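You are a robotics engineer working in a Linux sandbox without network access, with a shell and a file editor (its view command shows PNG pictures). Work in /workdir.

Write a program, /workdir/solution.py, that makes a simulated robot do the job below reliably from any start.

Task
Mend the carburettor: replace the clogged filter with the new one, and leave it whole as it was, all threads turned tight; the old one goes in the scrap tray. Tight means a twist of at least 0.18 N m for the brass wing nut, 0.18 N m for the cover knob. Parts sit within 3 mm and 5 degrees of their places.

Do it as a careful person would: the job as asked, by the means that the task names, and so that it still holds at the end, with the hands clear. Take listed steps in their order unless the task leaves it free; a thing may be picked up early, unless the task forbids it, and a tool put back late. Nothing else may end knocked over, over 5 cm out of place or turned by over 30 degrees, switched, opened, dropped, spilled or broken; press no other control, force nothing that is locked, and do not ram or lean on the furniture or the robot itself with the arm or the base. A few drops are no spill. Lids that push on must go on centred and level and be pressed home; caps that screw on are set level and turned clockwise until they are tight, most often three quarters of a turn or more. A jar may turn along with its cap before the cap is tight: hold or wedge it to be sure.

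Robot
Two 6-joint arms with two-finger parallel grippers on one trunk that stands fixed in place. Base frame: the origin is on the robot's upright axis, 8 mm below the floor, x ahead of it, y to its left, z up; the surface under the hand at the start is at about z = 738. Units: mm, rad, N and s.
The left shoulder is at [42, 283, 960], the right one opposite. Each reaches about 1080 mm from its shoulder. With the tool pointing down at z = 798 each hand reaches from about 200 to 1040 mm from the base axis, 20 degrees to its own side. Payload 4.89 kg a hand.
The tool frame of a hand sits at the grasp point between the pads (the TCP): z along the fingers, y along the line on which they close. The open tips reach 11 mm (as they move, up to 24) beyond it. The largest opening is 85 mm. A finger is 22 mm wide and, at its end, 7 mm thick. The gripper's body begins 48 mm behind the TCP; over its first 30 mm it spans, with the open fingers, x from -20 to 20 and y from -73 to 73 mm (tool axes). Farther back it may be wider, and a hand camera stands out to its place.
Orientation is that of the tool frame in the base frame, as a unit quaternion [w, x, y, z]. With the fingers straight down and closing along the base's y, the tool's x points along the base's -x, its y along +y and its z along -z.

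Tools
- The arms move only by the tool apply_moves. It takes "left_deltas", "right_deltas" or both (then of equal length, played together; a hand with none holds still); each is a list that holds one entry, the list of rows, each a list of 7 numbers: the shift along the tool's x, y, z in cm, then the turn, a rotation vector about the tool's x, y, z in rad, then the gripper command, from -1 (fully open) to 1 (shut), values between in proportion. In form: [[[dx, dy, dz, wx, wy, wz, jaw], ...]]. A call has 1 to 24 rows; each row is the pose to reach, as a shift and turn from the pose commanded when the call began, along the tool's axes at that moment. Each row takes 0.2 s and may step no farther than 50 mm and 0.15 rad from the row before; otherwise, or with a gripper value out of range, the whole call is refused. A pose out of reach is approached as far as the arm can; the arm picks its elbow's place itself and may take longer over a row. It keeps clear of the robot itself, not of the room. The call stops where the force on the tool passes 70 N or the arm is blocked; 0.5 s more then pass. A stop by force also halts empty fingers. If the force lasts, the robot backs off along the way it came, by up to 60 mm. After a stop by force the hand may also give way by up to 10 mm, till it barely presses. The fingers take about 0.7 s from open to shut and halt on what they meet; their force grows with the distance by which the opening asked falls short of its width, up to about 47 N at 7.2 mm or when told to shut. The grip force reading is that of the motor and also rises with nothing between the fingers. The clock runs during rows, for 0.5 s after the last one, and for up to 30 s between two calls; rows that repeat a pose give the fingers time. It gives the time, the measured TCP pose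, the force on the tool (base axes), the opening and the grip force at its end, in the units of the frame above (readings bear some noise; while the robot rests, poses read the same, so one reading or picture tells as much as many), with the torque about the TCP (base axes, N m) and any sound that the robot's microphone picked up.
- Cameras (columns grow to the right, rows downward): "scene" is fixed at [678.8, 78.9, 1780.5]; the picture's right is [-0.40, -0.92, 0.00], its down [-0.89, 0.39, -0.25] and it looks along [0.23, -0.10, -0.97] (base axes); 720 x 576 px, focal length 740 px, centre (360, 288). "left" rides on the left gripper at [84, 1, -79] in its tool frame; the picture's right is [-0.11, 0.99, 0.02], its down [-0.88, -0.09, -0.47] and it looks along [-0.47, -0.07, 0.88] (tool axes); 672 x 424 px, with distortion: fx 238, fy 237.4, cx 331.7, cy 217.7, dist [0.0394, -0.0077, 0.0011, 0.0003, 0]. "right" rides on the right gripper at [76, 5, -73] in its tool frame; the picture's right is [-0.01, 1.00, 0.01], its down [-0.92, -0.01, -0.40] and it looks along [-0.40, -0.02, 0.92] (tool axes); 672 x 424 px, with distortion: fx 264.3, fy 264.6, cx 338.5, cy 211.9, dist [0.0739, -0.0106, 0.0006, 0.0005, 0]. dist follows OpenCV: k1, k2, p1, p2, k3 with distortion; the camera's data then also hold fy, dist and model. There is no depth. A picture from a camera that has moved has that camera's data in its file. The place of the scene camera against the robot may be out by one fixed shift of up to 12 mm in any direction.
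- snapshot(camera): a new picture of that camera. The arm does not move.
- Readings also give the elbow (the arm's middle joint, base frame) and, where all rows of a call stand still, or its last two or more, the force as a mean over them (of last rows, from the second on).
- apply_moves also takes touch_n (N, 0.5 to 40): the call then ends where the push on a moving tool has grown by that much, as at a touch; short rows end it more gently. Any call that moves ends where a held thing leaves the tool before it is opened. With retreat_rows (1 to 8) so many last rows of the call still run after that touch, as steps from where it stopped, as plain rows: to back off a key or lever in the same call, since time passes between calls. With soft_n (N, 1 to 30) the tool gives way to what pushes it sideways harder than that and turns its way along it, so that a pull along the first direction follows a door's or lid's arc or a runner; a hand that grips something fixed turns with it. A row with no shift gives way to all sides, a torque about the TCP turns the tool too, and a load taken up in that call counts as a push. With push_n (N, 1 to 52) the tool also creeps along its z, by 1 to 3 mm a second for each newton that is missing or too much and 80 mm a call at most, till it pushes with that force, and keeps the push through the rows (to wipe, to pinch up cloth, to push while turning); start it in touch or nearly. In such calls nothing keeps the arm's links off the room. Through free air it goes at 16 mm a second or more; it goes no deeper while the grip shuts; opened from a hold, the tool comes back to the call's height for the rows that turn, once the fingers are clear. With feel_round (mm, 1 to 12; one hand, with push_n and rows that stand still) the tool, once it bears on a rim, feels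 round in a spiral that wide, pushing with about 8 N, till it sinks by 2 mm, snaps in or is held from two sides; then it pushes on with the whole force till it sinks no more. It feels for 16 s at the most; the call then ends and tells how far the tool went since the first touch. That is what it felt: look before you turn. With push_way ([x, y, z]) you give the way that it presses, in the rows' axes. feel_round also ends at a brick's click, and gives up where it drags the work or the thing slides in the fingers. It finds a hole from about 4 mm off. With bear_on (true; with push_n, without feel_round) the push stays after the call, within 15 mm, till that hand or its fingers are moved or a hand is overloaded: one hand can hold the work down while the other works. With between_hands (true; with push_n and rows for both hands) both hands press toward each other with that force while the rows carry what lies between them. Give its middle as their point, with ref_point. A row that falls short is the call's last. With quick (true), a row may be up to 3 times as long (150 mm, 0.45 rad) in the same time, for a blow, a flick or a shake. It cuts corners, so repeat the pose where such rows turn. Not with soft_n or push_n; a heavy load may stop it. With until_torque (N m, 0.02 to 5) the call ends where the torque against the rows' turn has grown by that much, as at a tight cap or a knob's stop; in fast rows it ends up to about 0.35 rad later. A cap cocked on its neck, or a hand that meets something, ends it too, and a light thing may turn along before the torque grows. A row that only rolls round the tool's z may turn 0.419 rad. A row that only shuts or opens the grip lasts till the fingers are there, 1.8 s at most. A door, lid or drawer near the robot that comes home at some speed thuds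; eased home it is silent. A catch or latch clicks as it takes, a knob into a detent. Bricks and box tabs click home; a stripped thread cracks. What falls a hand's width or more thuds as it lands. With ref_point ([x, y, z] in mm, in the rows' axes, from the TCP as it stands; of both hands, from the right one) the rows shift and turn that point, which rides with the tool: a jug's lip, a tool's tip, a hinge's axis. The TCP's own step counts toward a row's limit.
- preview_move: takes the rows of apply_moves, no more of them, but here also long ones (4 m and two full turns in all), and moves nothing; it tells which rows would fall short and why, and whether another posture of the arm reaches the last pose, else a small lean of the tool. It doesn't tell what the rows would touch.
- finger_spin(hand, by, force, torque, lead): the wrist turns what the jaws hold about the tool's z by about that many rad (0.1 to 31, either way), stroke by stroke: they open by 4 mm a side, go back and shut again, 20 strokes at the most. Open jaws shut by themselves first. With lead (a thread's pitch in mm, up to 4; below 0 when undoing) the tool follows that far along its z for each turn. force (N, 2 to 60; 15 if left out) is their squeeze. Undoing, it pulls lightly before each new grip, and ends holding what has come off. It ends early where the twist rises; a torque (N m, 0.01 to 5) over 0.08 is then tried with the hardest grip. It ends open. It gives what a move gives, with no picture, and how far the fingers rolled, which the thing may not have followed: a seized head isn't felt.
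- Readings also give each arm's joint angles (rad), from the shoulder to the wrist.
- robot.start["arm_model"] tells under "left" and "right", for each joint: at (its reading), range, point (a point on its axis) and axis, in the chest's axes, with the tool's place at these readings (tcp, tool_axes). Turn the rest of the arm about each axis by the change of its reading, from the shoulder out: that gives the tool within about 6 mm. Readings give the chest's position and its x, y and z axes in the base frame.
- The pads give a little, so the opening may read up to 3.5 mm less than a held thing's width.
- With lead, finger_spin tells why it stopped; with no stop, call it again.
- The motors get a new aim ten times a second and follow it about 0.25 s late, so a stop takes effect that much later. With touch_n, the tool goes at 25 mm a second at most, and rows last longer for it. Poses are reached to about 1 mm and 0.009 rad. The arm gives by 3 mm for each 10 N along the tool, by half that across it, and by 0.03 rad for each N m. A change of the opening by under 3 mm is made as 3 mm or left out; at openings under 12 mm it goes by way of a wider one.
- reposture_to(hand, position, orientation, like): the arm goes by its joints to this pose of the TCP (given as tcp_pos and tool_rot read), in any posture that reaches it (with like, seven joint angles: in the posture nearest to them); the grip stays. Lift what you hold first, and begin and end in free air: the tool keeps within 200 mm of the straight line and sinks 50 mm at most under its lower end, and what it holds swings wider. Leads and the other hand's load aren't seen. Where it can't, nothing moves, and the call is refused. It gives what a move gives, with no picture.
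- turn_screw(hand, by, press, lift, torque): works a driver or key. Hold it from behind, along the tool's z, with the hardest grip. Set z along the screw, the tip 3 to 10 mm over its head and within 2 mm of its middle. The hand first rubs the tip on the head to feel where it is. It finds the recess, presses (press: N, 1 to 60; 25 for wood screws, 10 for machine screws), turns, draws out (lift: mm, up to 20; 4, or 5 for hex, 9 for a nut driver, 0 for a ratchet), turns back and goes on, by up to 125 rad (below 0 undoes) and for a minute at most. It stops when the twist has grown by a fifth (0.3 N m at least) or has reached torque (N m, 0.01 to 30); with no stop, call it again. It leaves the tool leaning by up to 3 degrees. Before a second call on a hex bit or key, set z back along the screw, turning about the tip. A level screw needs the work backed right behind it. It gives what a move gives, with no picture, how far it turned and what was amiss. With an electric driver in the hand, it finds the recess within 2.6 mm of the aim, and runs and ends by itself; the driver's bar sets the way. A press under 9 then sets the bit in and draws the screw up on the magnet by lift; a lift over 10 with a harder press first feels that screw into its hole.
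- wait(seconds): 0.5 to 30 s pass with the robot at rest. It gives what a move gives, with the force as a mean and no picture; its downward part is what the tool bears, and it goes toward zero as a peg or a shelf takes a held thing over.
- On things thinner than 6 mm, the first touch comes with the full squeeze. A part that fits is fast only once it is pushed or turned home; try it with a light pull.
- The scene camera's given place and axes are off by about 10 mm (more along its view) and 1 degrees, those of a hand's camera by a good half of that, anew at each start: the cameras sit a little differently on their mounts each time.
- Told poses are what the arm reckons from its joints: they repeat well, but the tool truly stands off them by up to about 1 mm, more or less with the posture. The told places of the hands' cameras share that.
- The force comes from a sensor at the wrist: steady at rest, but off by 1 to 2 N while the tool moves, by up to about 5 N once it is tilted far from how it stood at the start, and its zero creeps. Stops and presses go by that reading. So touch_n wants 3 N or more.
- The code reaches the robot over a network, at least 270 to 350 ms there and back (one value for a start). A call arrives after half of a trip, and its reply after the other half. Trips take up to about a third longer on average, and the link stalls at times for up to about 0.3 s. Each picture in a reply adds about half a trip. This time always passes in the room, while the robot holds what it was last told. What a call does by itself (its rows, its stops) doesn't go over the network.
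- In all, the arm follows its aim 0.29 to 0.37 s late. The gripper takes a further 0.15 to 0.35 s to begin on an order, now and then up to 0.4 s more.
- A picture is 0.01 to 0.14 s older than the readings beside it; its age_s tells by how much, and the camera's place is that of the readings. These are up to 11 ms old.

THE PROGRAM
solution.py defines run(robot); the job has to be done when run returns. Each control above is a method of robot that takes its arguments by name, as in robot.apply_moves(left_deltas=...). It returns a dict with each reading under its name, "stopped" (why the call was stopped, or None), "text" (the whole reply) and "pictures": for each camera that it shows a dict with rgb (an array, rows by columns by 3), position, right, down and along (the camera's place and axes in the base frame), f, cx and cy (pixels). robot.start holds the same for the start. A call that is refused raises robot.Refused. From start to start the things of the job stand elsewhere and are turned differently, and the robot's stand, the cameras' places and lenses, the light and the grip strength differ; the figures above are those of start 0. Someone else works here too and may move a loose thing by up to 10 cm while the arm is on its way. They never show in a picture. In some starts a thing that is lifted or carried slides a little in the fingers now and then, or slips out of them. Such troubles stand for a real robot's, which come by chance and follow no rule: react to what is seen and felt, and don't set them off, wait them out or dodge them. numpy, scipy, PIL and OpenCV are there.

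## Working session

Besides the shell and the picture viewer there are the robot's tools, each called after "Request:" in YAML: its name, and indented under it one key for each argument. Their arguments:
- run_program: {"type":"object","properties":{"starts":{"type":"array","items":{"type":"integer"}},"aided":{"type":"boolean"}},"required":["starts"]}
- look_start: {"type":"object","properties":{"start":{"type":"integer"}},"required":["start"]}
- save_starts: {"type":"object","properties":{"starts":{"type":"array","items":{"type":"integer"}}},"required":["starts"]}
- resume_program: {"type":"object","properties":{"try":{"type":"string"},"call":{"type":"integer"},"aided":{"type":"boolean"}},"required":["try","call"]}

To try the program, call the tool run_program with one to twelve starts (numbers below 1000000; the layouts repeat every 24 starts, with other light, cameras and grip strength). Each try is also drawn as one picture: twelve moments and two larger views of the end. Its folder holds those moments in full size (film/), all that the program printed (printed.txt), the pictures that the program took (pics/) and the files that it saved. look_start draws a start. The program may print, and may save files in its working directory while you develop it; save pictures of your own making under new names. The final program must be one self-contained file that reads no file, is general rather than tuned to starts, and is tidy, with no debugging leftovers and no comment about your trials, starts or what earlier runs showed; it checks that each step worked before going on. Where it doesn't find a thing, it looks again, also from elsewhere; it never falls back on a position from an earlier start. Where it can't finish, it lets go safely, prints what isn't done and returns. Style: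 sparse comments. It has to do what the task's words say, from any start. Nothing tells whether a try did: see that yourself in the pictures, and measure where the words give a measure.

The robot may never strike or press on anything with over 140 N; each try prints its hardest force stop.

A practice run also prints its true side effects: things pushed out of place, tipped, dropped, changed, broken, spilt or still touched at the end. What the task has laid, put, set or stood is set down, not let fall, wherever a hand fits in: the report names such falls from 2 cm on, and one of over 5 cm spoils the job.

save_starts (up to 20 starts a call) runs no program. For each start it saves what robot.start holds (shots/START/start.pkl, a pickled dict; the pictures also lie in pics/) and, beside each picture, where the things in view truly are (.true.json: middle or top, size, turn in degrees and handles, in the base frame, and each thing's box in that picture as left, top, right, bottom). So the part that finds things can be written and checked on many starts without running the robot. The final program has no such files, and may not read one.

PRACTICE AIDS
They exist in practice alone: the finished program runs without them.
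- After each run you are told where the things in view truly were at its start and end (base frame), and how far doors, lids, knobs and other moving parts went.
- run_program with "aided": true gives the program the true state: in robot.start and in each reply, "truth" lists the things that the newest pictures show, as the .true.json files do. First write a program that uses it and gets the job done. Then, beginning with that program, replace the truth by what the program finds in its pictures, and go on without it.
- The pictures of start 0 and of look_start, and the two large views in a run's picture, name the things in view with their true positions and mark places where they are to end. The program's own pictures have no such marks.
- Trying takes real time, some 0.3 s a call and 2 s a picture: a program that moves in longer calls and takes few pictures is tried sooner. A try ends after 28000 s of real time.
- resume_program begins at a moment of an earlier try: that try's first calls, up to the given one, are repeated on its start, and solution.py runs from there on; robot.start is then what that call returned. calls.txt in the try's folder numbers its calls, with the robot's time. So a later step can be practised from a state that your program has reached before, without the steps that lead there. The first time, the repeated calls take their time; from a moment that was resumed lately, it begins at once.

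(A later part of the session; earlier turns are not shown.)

```bash
cd /workdir && ls && ls dev runs && cat dev/base.py && cat dev/truth.py && cat dev/mont.py
```

```text
dev
pics
runs
shots
solution.py
start0
dev:
base.py
mont.py
truth.py

runs:
003_start0
004_start0
005_start0
006_start0
007_start0
008_start0
009_start0
010_start0
011_start0
012_start0
013_start0
014_start0
015_start0
016_start0
017_start0
import numpy as np
from scipy.spatial.transform import Rotation as Ro
np.set_printoptions(suppress=True,precision=2,linewidth=200)
def R_of(q): return Ro.from_quat([q[1],q[2],q[3],q[0]]).as_matrix()
DOWN=np.diag([-1.,1,-1])
def down(yaw): return Ro.from_euler('z',yaw).as_matrix()@DOWN
def yaw_of(R): return np.arctan2(-R[1,0],-R[0,0])
def J(w): return float(np.clip(1-w/42.5,-1,1))
class B:
    def __init__(s,robot):
        s.r=robot; s.last=robot.start
        if 'clock' not in s.last: s.last=robot.wait(seconds=0.5)
        s.jaw={h:(1 if s.last[h+'_grasp_force']>5 else J(s.last[h+'_finger_gap'])) for h in('left','right')}
        s.cmd={h:s.pose(h) for h in s.jaw}
    def pose(s,h): return np.array(s.last[h+'_tcp_pos']),R_of(s.last[h+'_tool_rot'])
    def sync(s,h): s.cmd[h]=s.pose(h)
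    def move(s,h,p=None,R=None,jaw=None,step=40,hold=0,rstep=0.14,**kw):
        p0,R0=s.cmd[h]
        p=p0 if p is None else np.array(p,float); R=R0 if R is None else R
        if jaw is not None: s.jaw[h]=jaw
        d=R0.T@(p-p0); w=Ro.from_matrix(R0.T@R).as_rotvec()
        n=int(max(1,np.ceil(np.linalg.norm(d)/step),np.ceil(np.linalg.norm(w)/rstep)))
        if n+hold>24:
            s.move(h,(p0+p)/2,R0@Ro.from_rotvec(w/2).as_matrix(),None,step,0,rstep,**kw)
            if s.last['stopped']: return s.last
            return s.move(h,p,R,None,step,hold,rstep,**kw)
        rows=[[*(d*k/n/10),*(w*k/n),s.jaw[h]] for k in range(1,n+1)]
        rows+=[rows[-1]]*hold
        s.last=s.r.apply_moves(**{h+'_deltas':[[list(map(float,r)) for r in rows]]},**kw)
        s.cmd[h]=(p,R)
        s.show(h,'mv%s %s'%(np.round(p,1),kw or ''))
        if s.last['stopped'] or 'push_n' in kw or 'soft_n' in kw: s.sync(h)
        return s.last
    def by(s,h,d,**kw): return s.move(h,s.cmd[h][0]+d,**kw)
    def spin(s,h,**kw):
        s.last=s.r.finger_spin(hand=h,**kw); s.show(h,'spin %s'%kw); s.sync(h)
        s.jaw[h]=(1 if s.last[h+'_grasp_force']>5 else J(s.last[h+'_finger_gap']))
    def show(s,h,t):
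        l=s.last; p,R=s.pose(h)
        extra=[x for x in l['text'].split('\n') if not x.startswith(('left','right','chest','clock'))]
        print(t,'| t',l['clock'],p,'e',p-s.cmd[h][0],np.round(1000*Ro.from_matrix(R@s.cmd[h][1].T).as_rotvec()),'yaw %.2f'%yaw_of(R),'F',l.get(h+'_mean force',l[h+'_wrist_force']),'M',l[h+'_moment'],'gap',l[h+'_finger_gap'],l[h+'_grasp_force'],extra or '')
    def snap(s,c,*names):
        r=s.r.snapshot(camera=c)
        T={t['name']:t for t in r.get('truth',[])}
        for n,t in T.items():
            if names==('all',) or any(k in n for k in names): print('   T',n,t.get('centre',t.get('top')),t['size'],t['yaw'],t.get('tilt'),t.get('foot_top_z'))
        return T
def roll(b,h,ang,dz=0,jaw=None,rs=0.4,pre=0,**kw):
    if jaw is not None: b.jaw[h]=jaw
    n=int(np.ceil(abs(ang)/rs))
    rows=[[0,0,0,0,0,0,b.jaw[h]]]*pre+[[0,0,-dz*k/n/10,0,0,ang*k/n,b.jaw[h]] for k in range(1,n+1)]
    b.last=b.r.apply_moves(**{h+'_deltas':[rows]},**kw)
    p,R=b.cmd[h]; b.cmd[h]=(p-R[:,2]*dz,R@Ro.from_euler('z',ang).as_matrix())
    b.show(h,'roll %.2f %s q6 %.2f'%(ang,kw,b.last[h+'_joint angles'][6]))
    if b.last['stopped'] or 'push_n' in kw or 'soft_n' in kw: b.sync(h)
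def tilted(yaw,t): return down(yaw)@Ro.from_euler('y',t).as_matrix()
import json,pickle
def truth(i):
    d={}
    for c in ['left','right','scene']:
        for t in json.load(open(f'/workdir/shots/{i}/pics/000_{c}.true.json'))['things']: d[t['name']]=t
    return d
def start(i):
    return pickle.load(open(f'/workdir/shots/{i}/start.pkl','rb'))
import sys,glob
from PIL import Image, ImageDraw
def mont(files,out='/tmp/a.png',cols=3,scale=1.0,crop=None):
    ims=[]
    for f in files:
        im=Image.open(f).convert('RGB')
        if crop: im=im.crop(crop)
        im=im.resize((int(im.width*scale),int(im.height*scale)),Image.LANCZOS)
        ImageDraw.Draw(im).text((3,3),'/'.join(f.split('/')[-3:]),fill=(0,255,255))
        ims.append(im)
    w=max(i.width for i in ims);h=max(i.height for i in ims)
    W=Image.new('RGB',(w*min(cols,len(ims)),h*((len(ims)+cols-1)//cols)))
    for j,im in enumerate(ims): W.paste(im,((j%cols)*w,(j//cols)*h))
    W.save(out)
if __name__=='__main__':
    import argparse
    a=argparse.ArgumentParser();a.add_argument('f',nargs='+');a.add_argument('-c',type=int,default=3);a.add_argument('-s',type=float,default=1);a.add_argument('-o',default='/tmp/a.png');a.add_argument('--crop')
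    a=a.parse_args()
    mont(a.f,a.o,a.c,a.s,tuple(map(int,a.crop.split(','))) if a.crop else None)
```

View /workdir/start0/pics/000_scene.png

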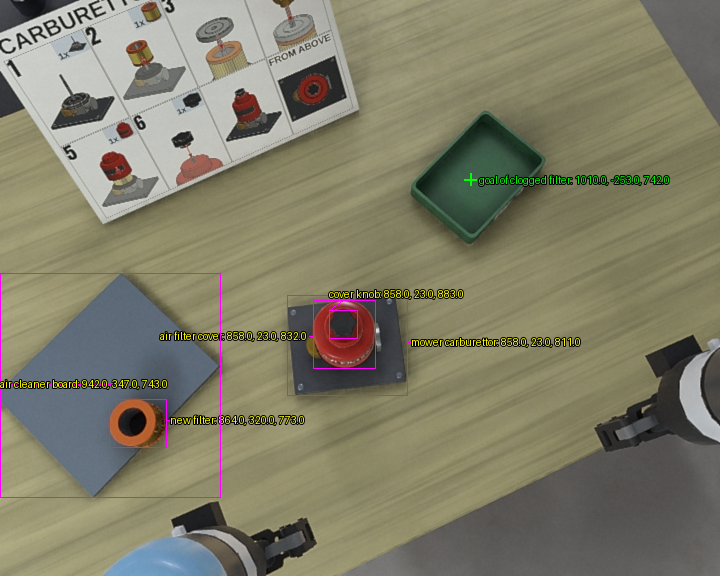

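```bash
cd /workdir && for d in runs/*; do echo $d $(ls $d/pics 2>/dev/null | grep png | tr '\n' ' '); done; python dev/mont.py $(ls runs/003_start0/pics/*.png runs/004_start0/pics/*.png | head -12) -c 3 -s 0.8
```

```text
runs/003_start0 000_left.png 000_right.png 000_scene.png 002_left.png 007_left.png 010_left.png 012_left.png 015_left.png 017_left.png 021_left.png 024_left.png 026_left.png
runs/004_start0 060_left.png 062_left.png
runs/005_start0 066_left.png 068_left.png 072_left.png 074_left.png 077_left.png 080_left.png 082_left.png 085_left.png 087_left.png 089_left.png 092_left.png 093_right.png
runs/006_start0 097_left.png 101_left.png 104_left.png 106_left.png 108_left.png 110_left.png 113_left.png 115_left.png 120_left.png
runs/007_start0 126_left.png 129_left.png 131_left.png 138_left.png
runs/008_start0 146_left.png 154_left.png 162_left.png 167_left.png 172_left.png 178_left.png 180_left.png 182_left.png
runs/009_start0 186_left.png 190_left.png 194_left.png 198_left.png 203_left.png 208_left.png 211_left.png 214_left.png 219_left.png 221_left.png 223_left.png
runs/010_start0 227_left.png 231_left.png 236_left.png 241_left.png 244_left.png 249_left.png 252_left.png 254_left.png 256_left.png 258_left.png 261_left.png 264_left.png 267_left.png 269_left.png 271_left.png
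runs/011_start0 278_left.png 281_left.png 284_left.png 286_left.png 288_left.png 291_left.png 298_left.png 301_left.png 303_left.png 310_left.png 316_left.png 319_left.png 322_left.png 325_left.png 328_left.png 332_left.png 335_left.png 338_left.png 341_left.png 344_left.png 348_left.png 351_left.png
runs/012_start0 356_left.png 359_left.png 362_left.png 365_left.png 368_left.png 371_left.png 374_left.png 378_left.png 381_left.png 384_left.png 387_left.png 390_left.png 393_left.png 396_left.png
runs/013_start0 399_left.png 401_left.png 403_left.png 405_left.png 407_left.png 409_left.png 411_left.png 413_left.png 415_left.png 417_left.png 419_left.png 421_left.png
runs/014_start0 404_left.png 407_left.png 410_left.png 412_left.png 415_left.png 419_left.png 424_left.png 427_left.png 431_left.png 434_left.png 440_left.png 444_left.png 448_left.png 451_left.png 455_left.png 458_left.png 461_left.png 464_left.png 468_left.png 471_left.png 474_left.png 476_left.png 478_left.png 480_left.png 482_left.png 484_left.png 486_left.png 488_left.png 490_left.png 492_left.png 494_left.png 496_left.png 498_left.png
runs/015_start0 480_left.png 485_left.png 490_left.png 495_left.png
runs/016_start0 478_left.png 484_left.png 499_left.png 504_left.png 508_left.png 511_left.png 514_left.png
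runs/017_start0 477_left.png 479_left.png 481_left.png 483_left.png 485_left.png 487_left.png 489_left.png 491_left.png 493_left.png 495_left.png 497_left.png 501_left.png 508_left.png 516_left.png 523_left.png
```

View /tmp/a.png

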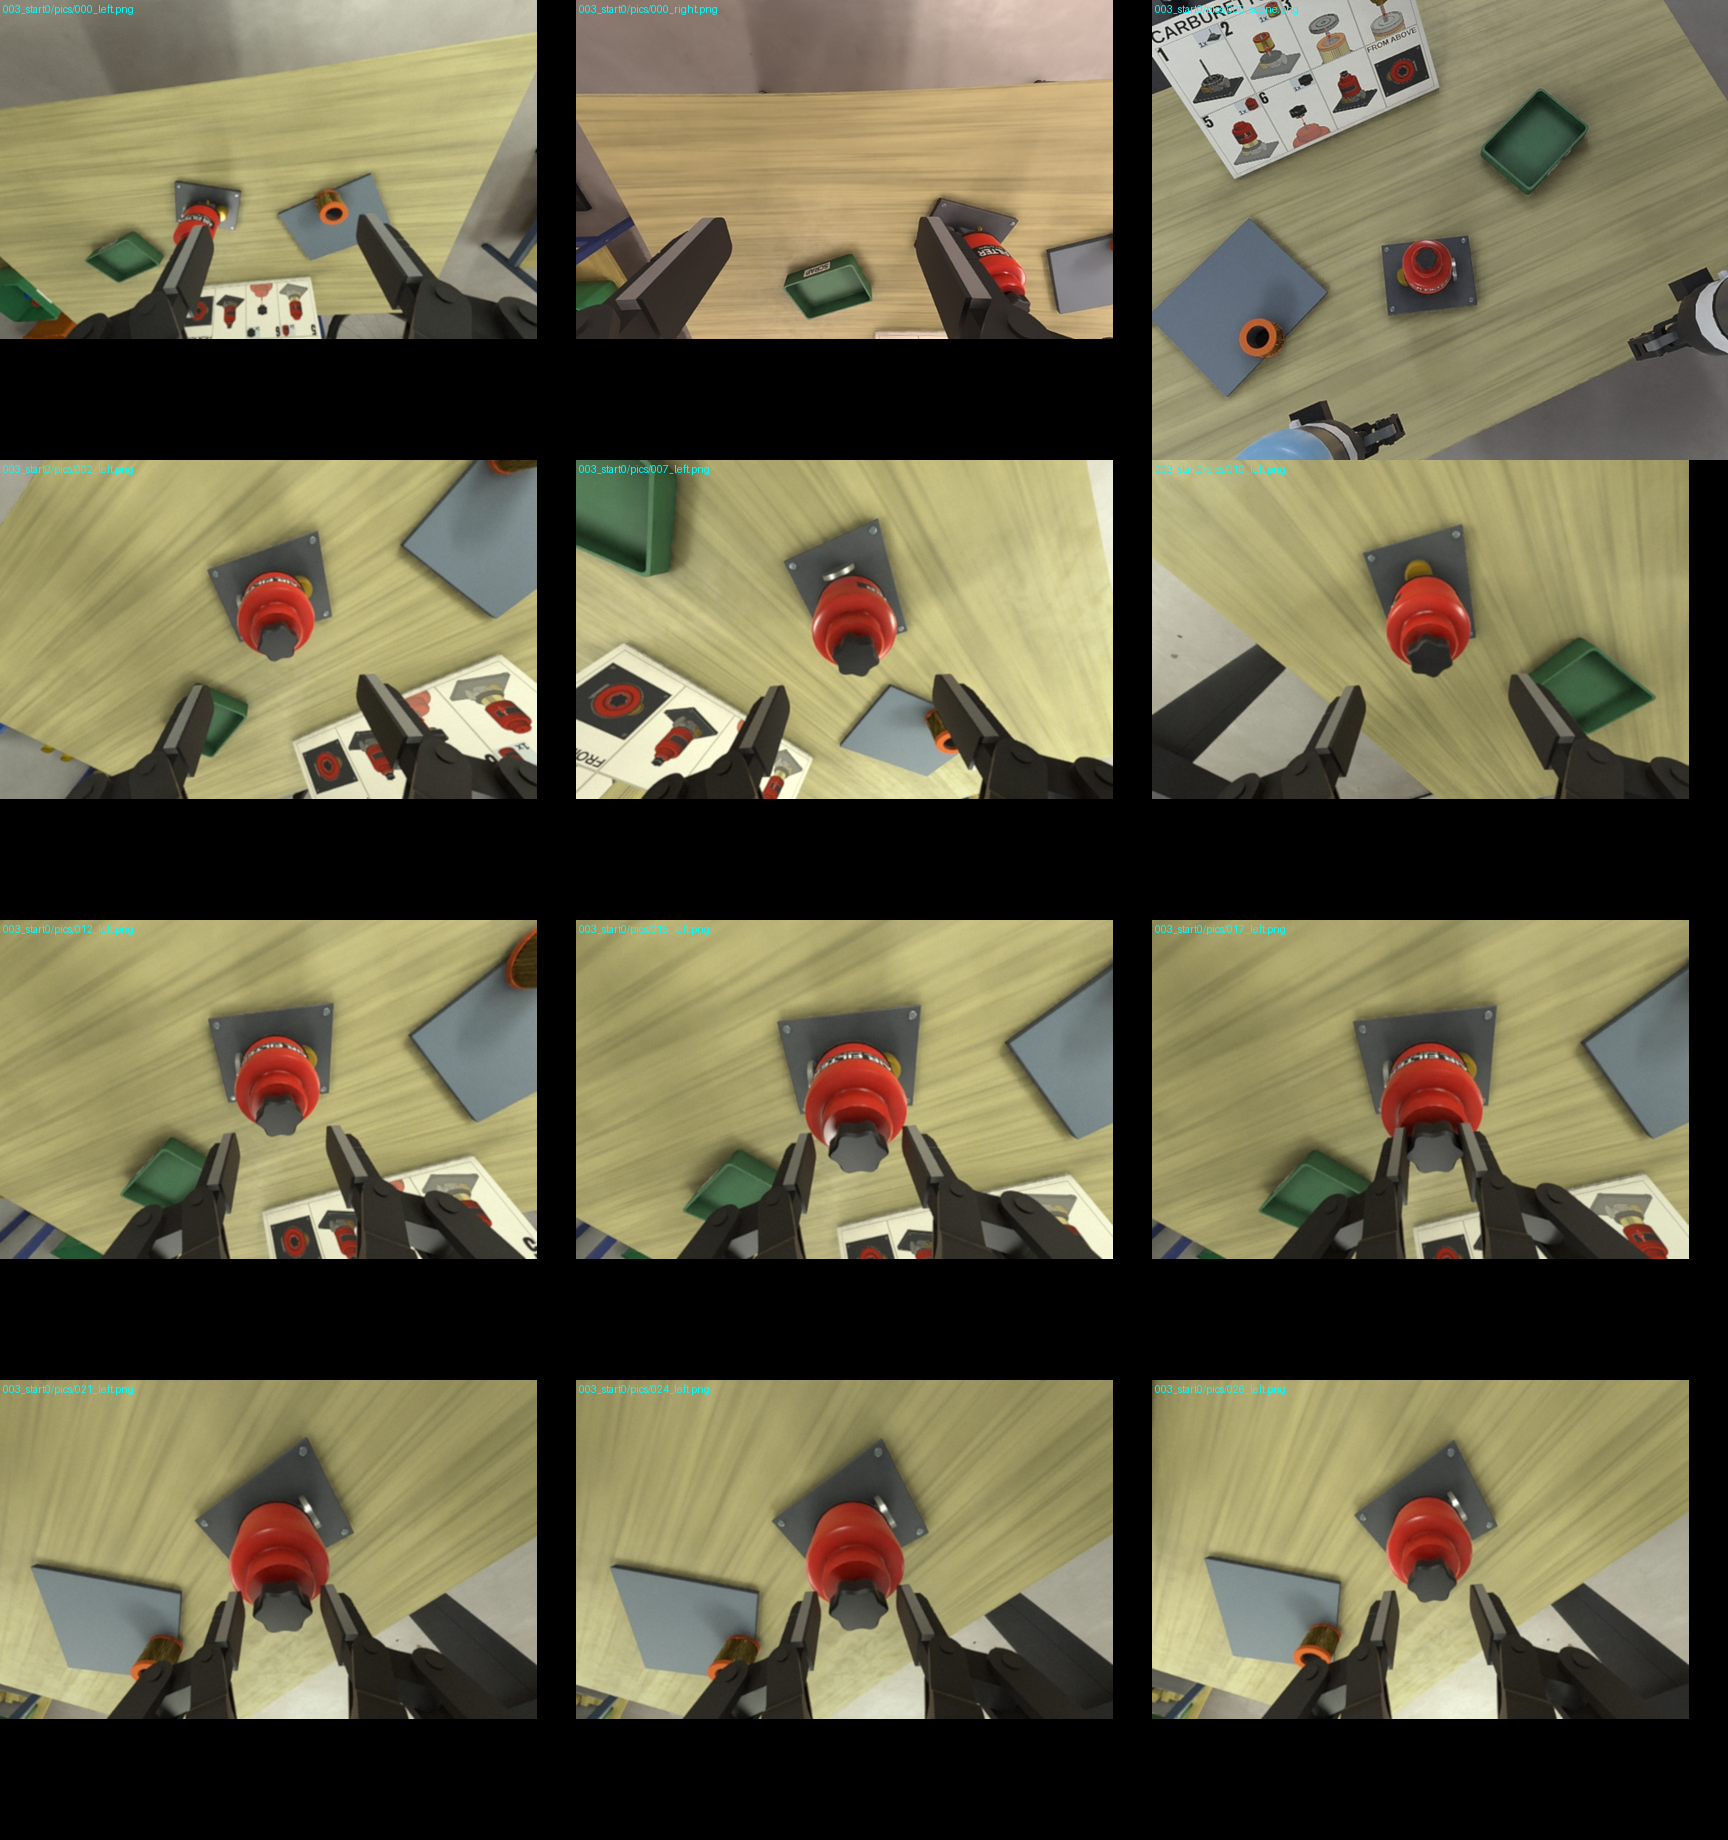

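```bash
cd /workdir && python dev/mont.py runs/005_start0/pics/{066,074,082,089}_left.png runs/006_start0/pics/{101,108,120}_left.png runs/008_start0/pics/{154,167,182}_left.png runs/009_start0/pics/{190,203,214,223}_left.png runs/010_start0/pics/{236,249,256,271}_left.png -c 3 -s 0.9
```

```text
(no output)
```

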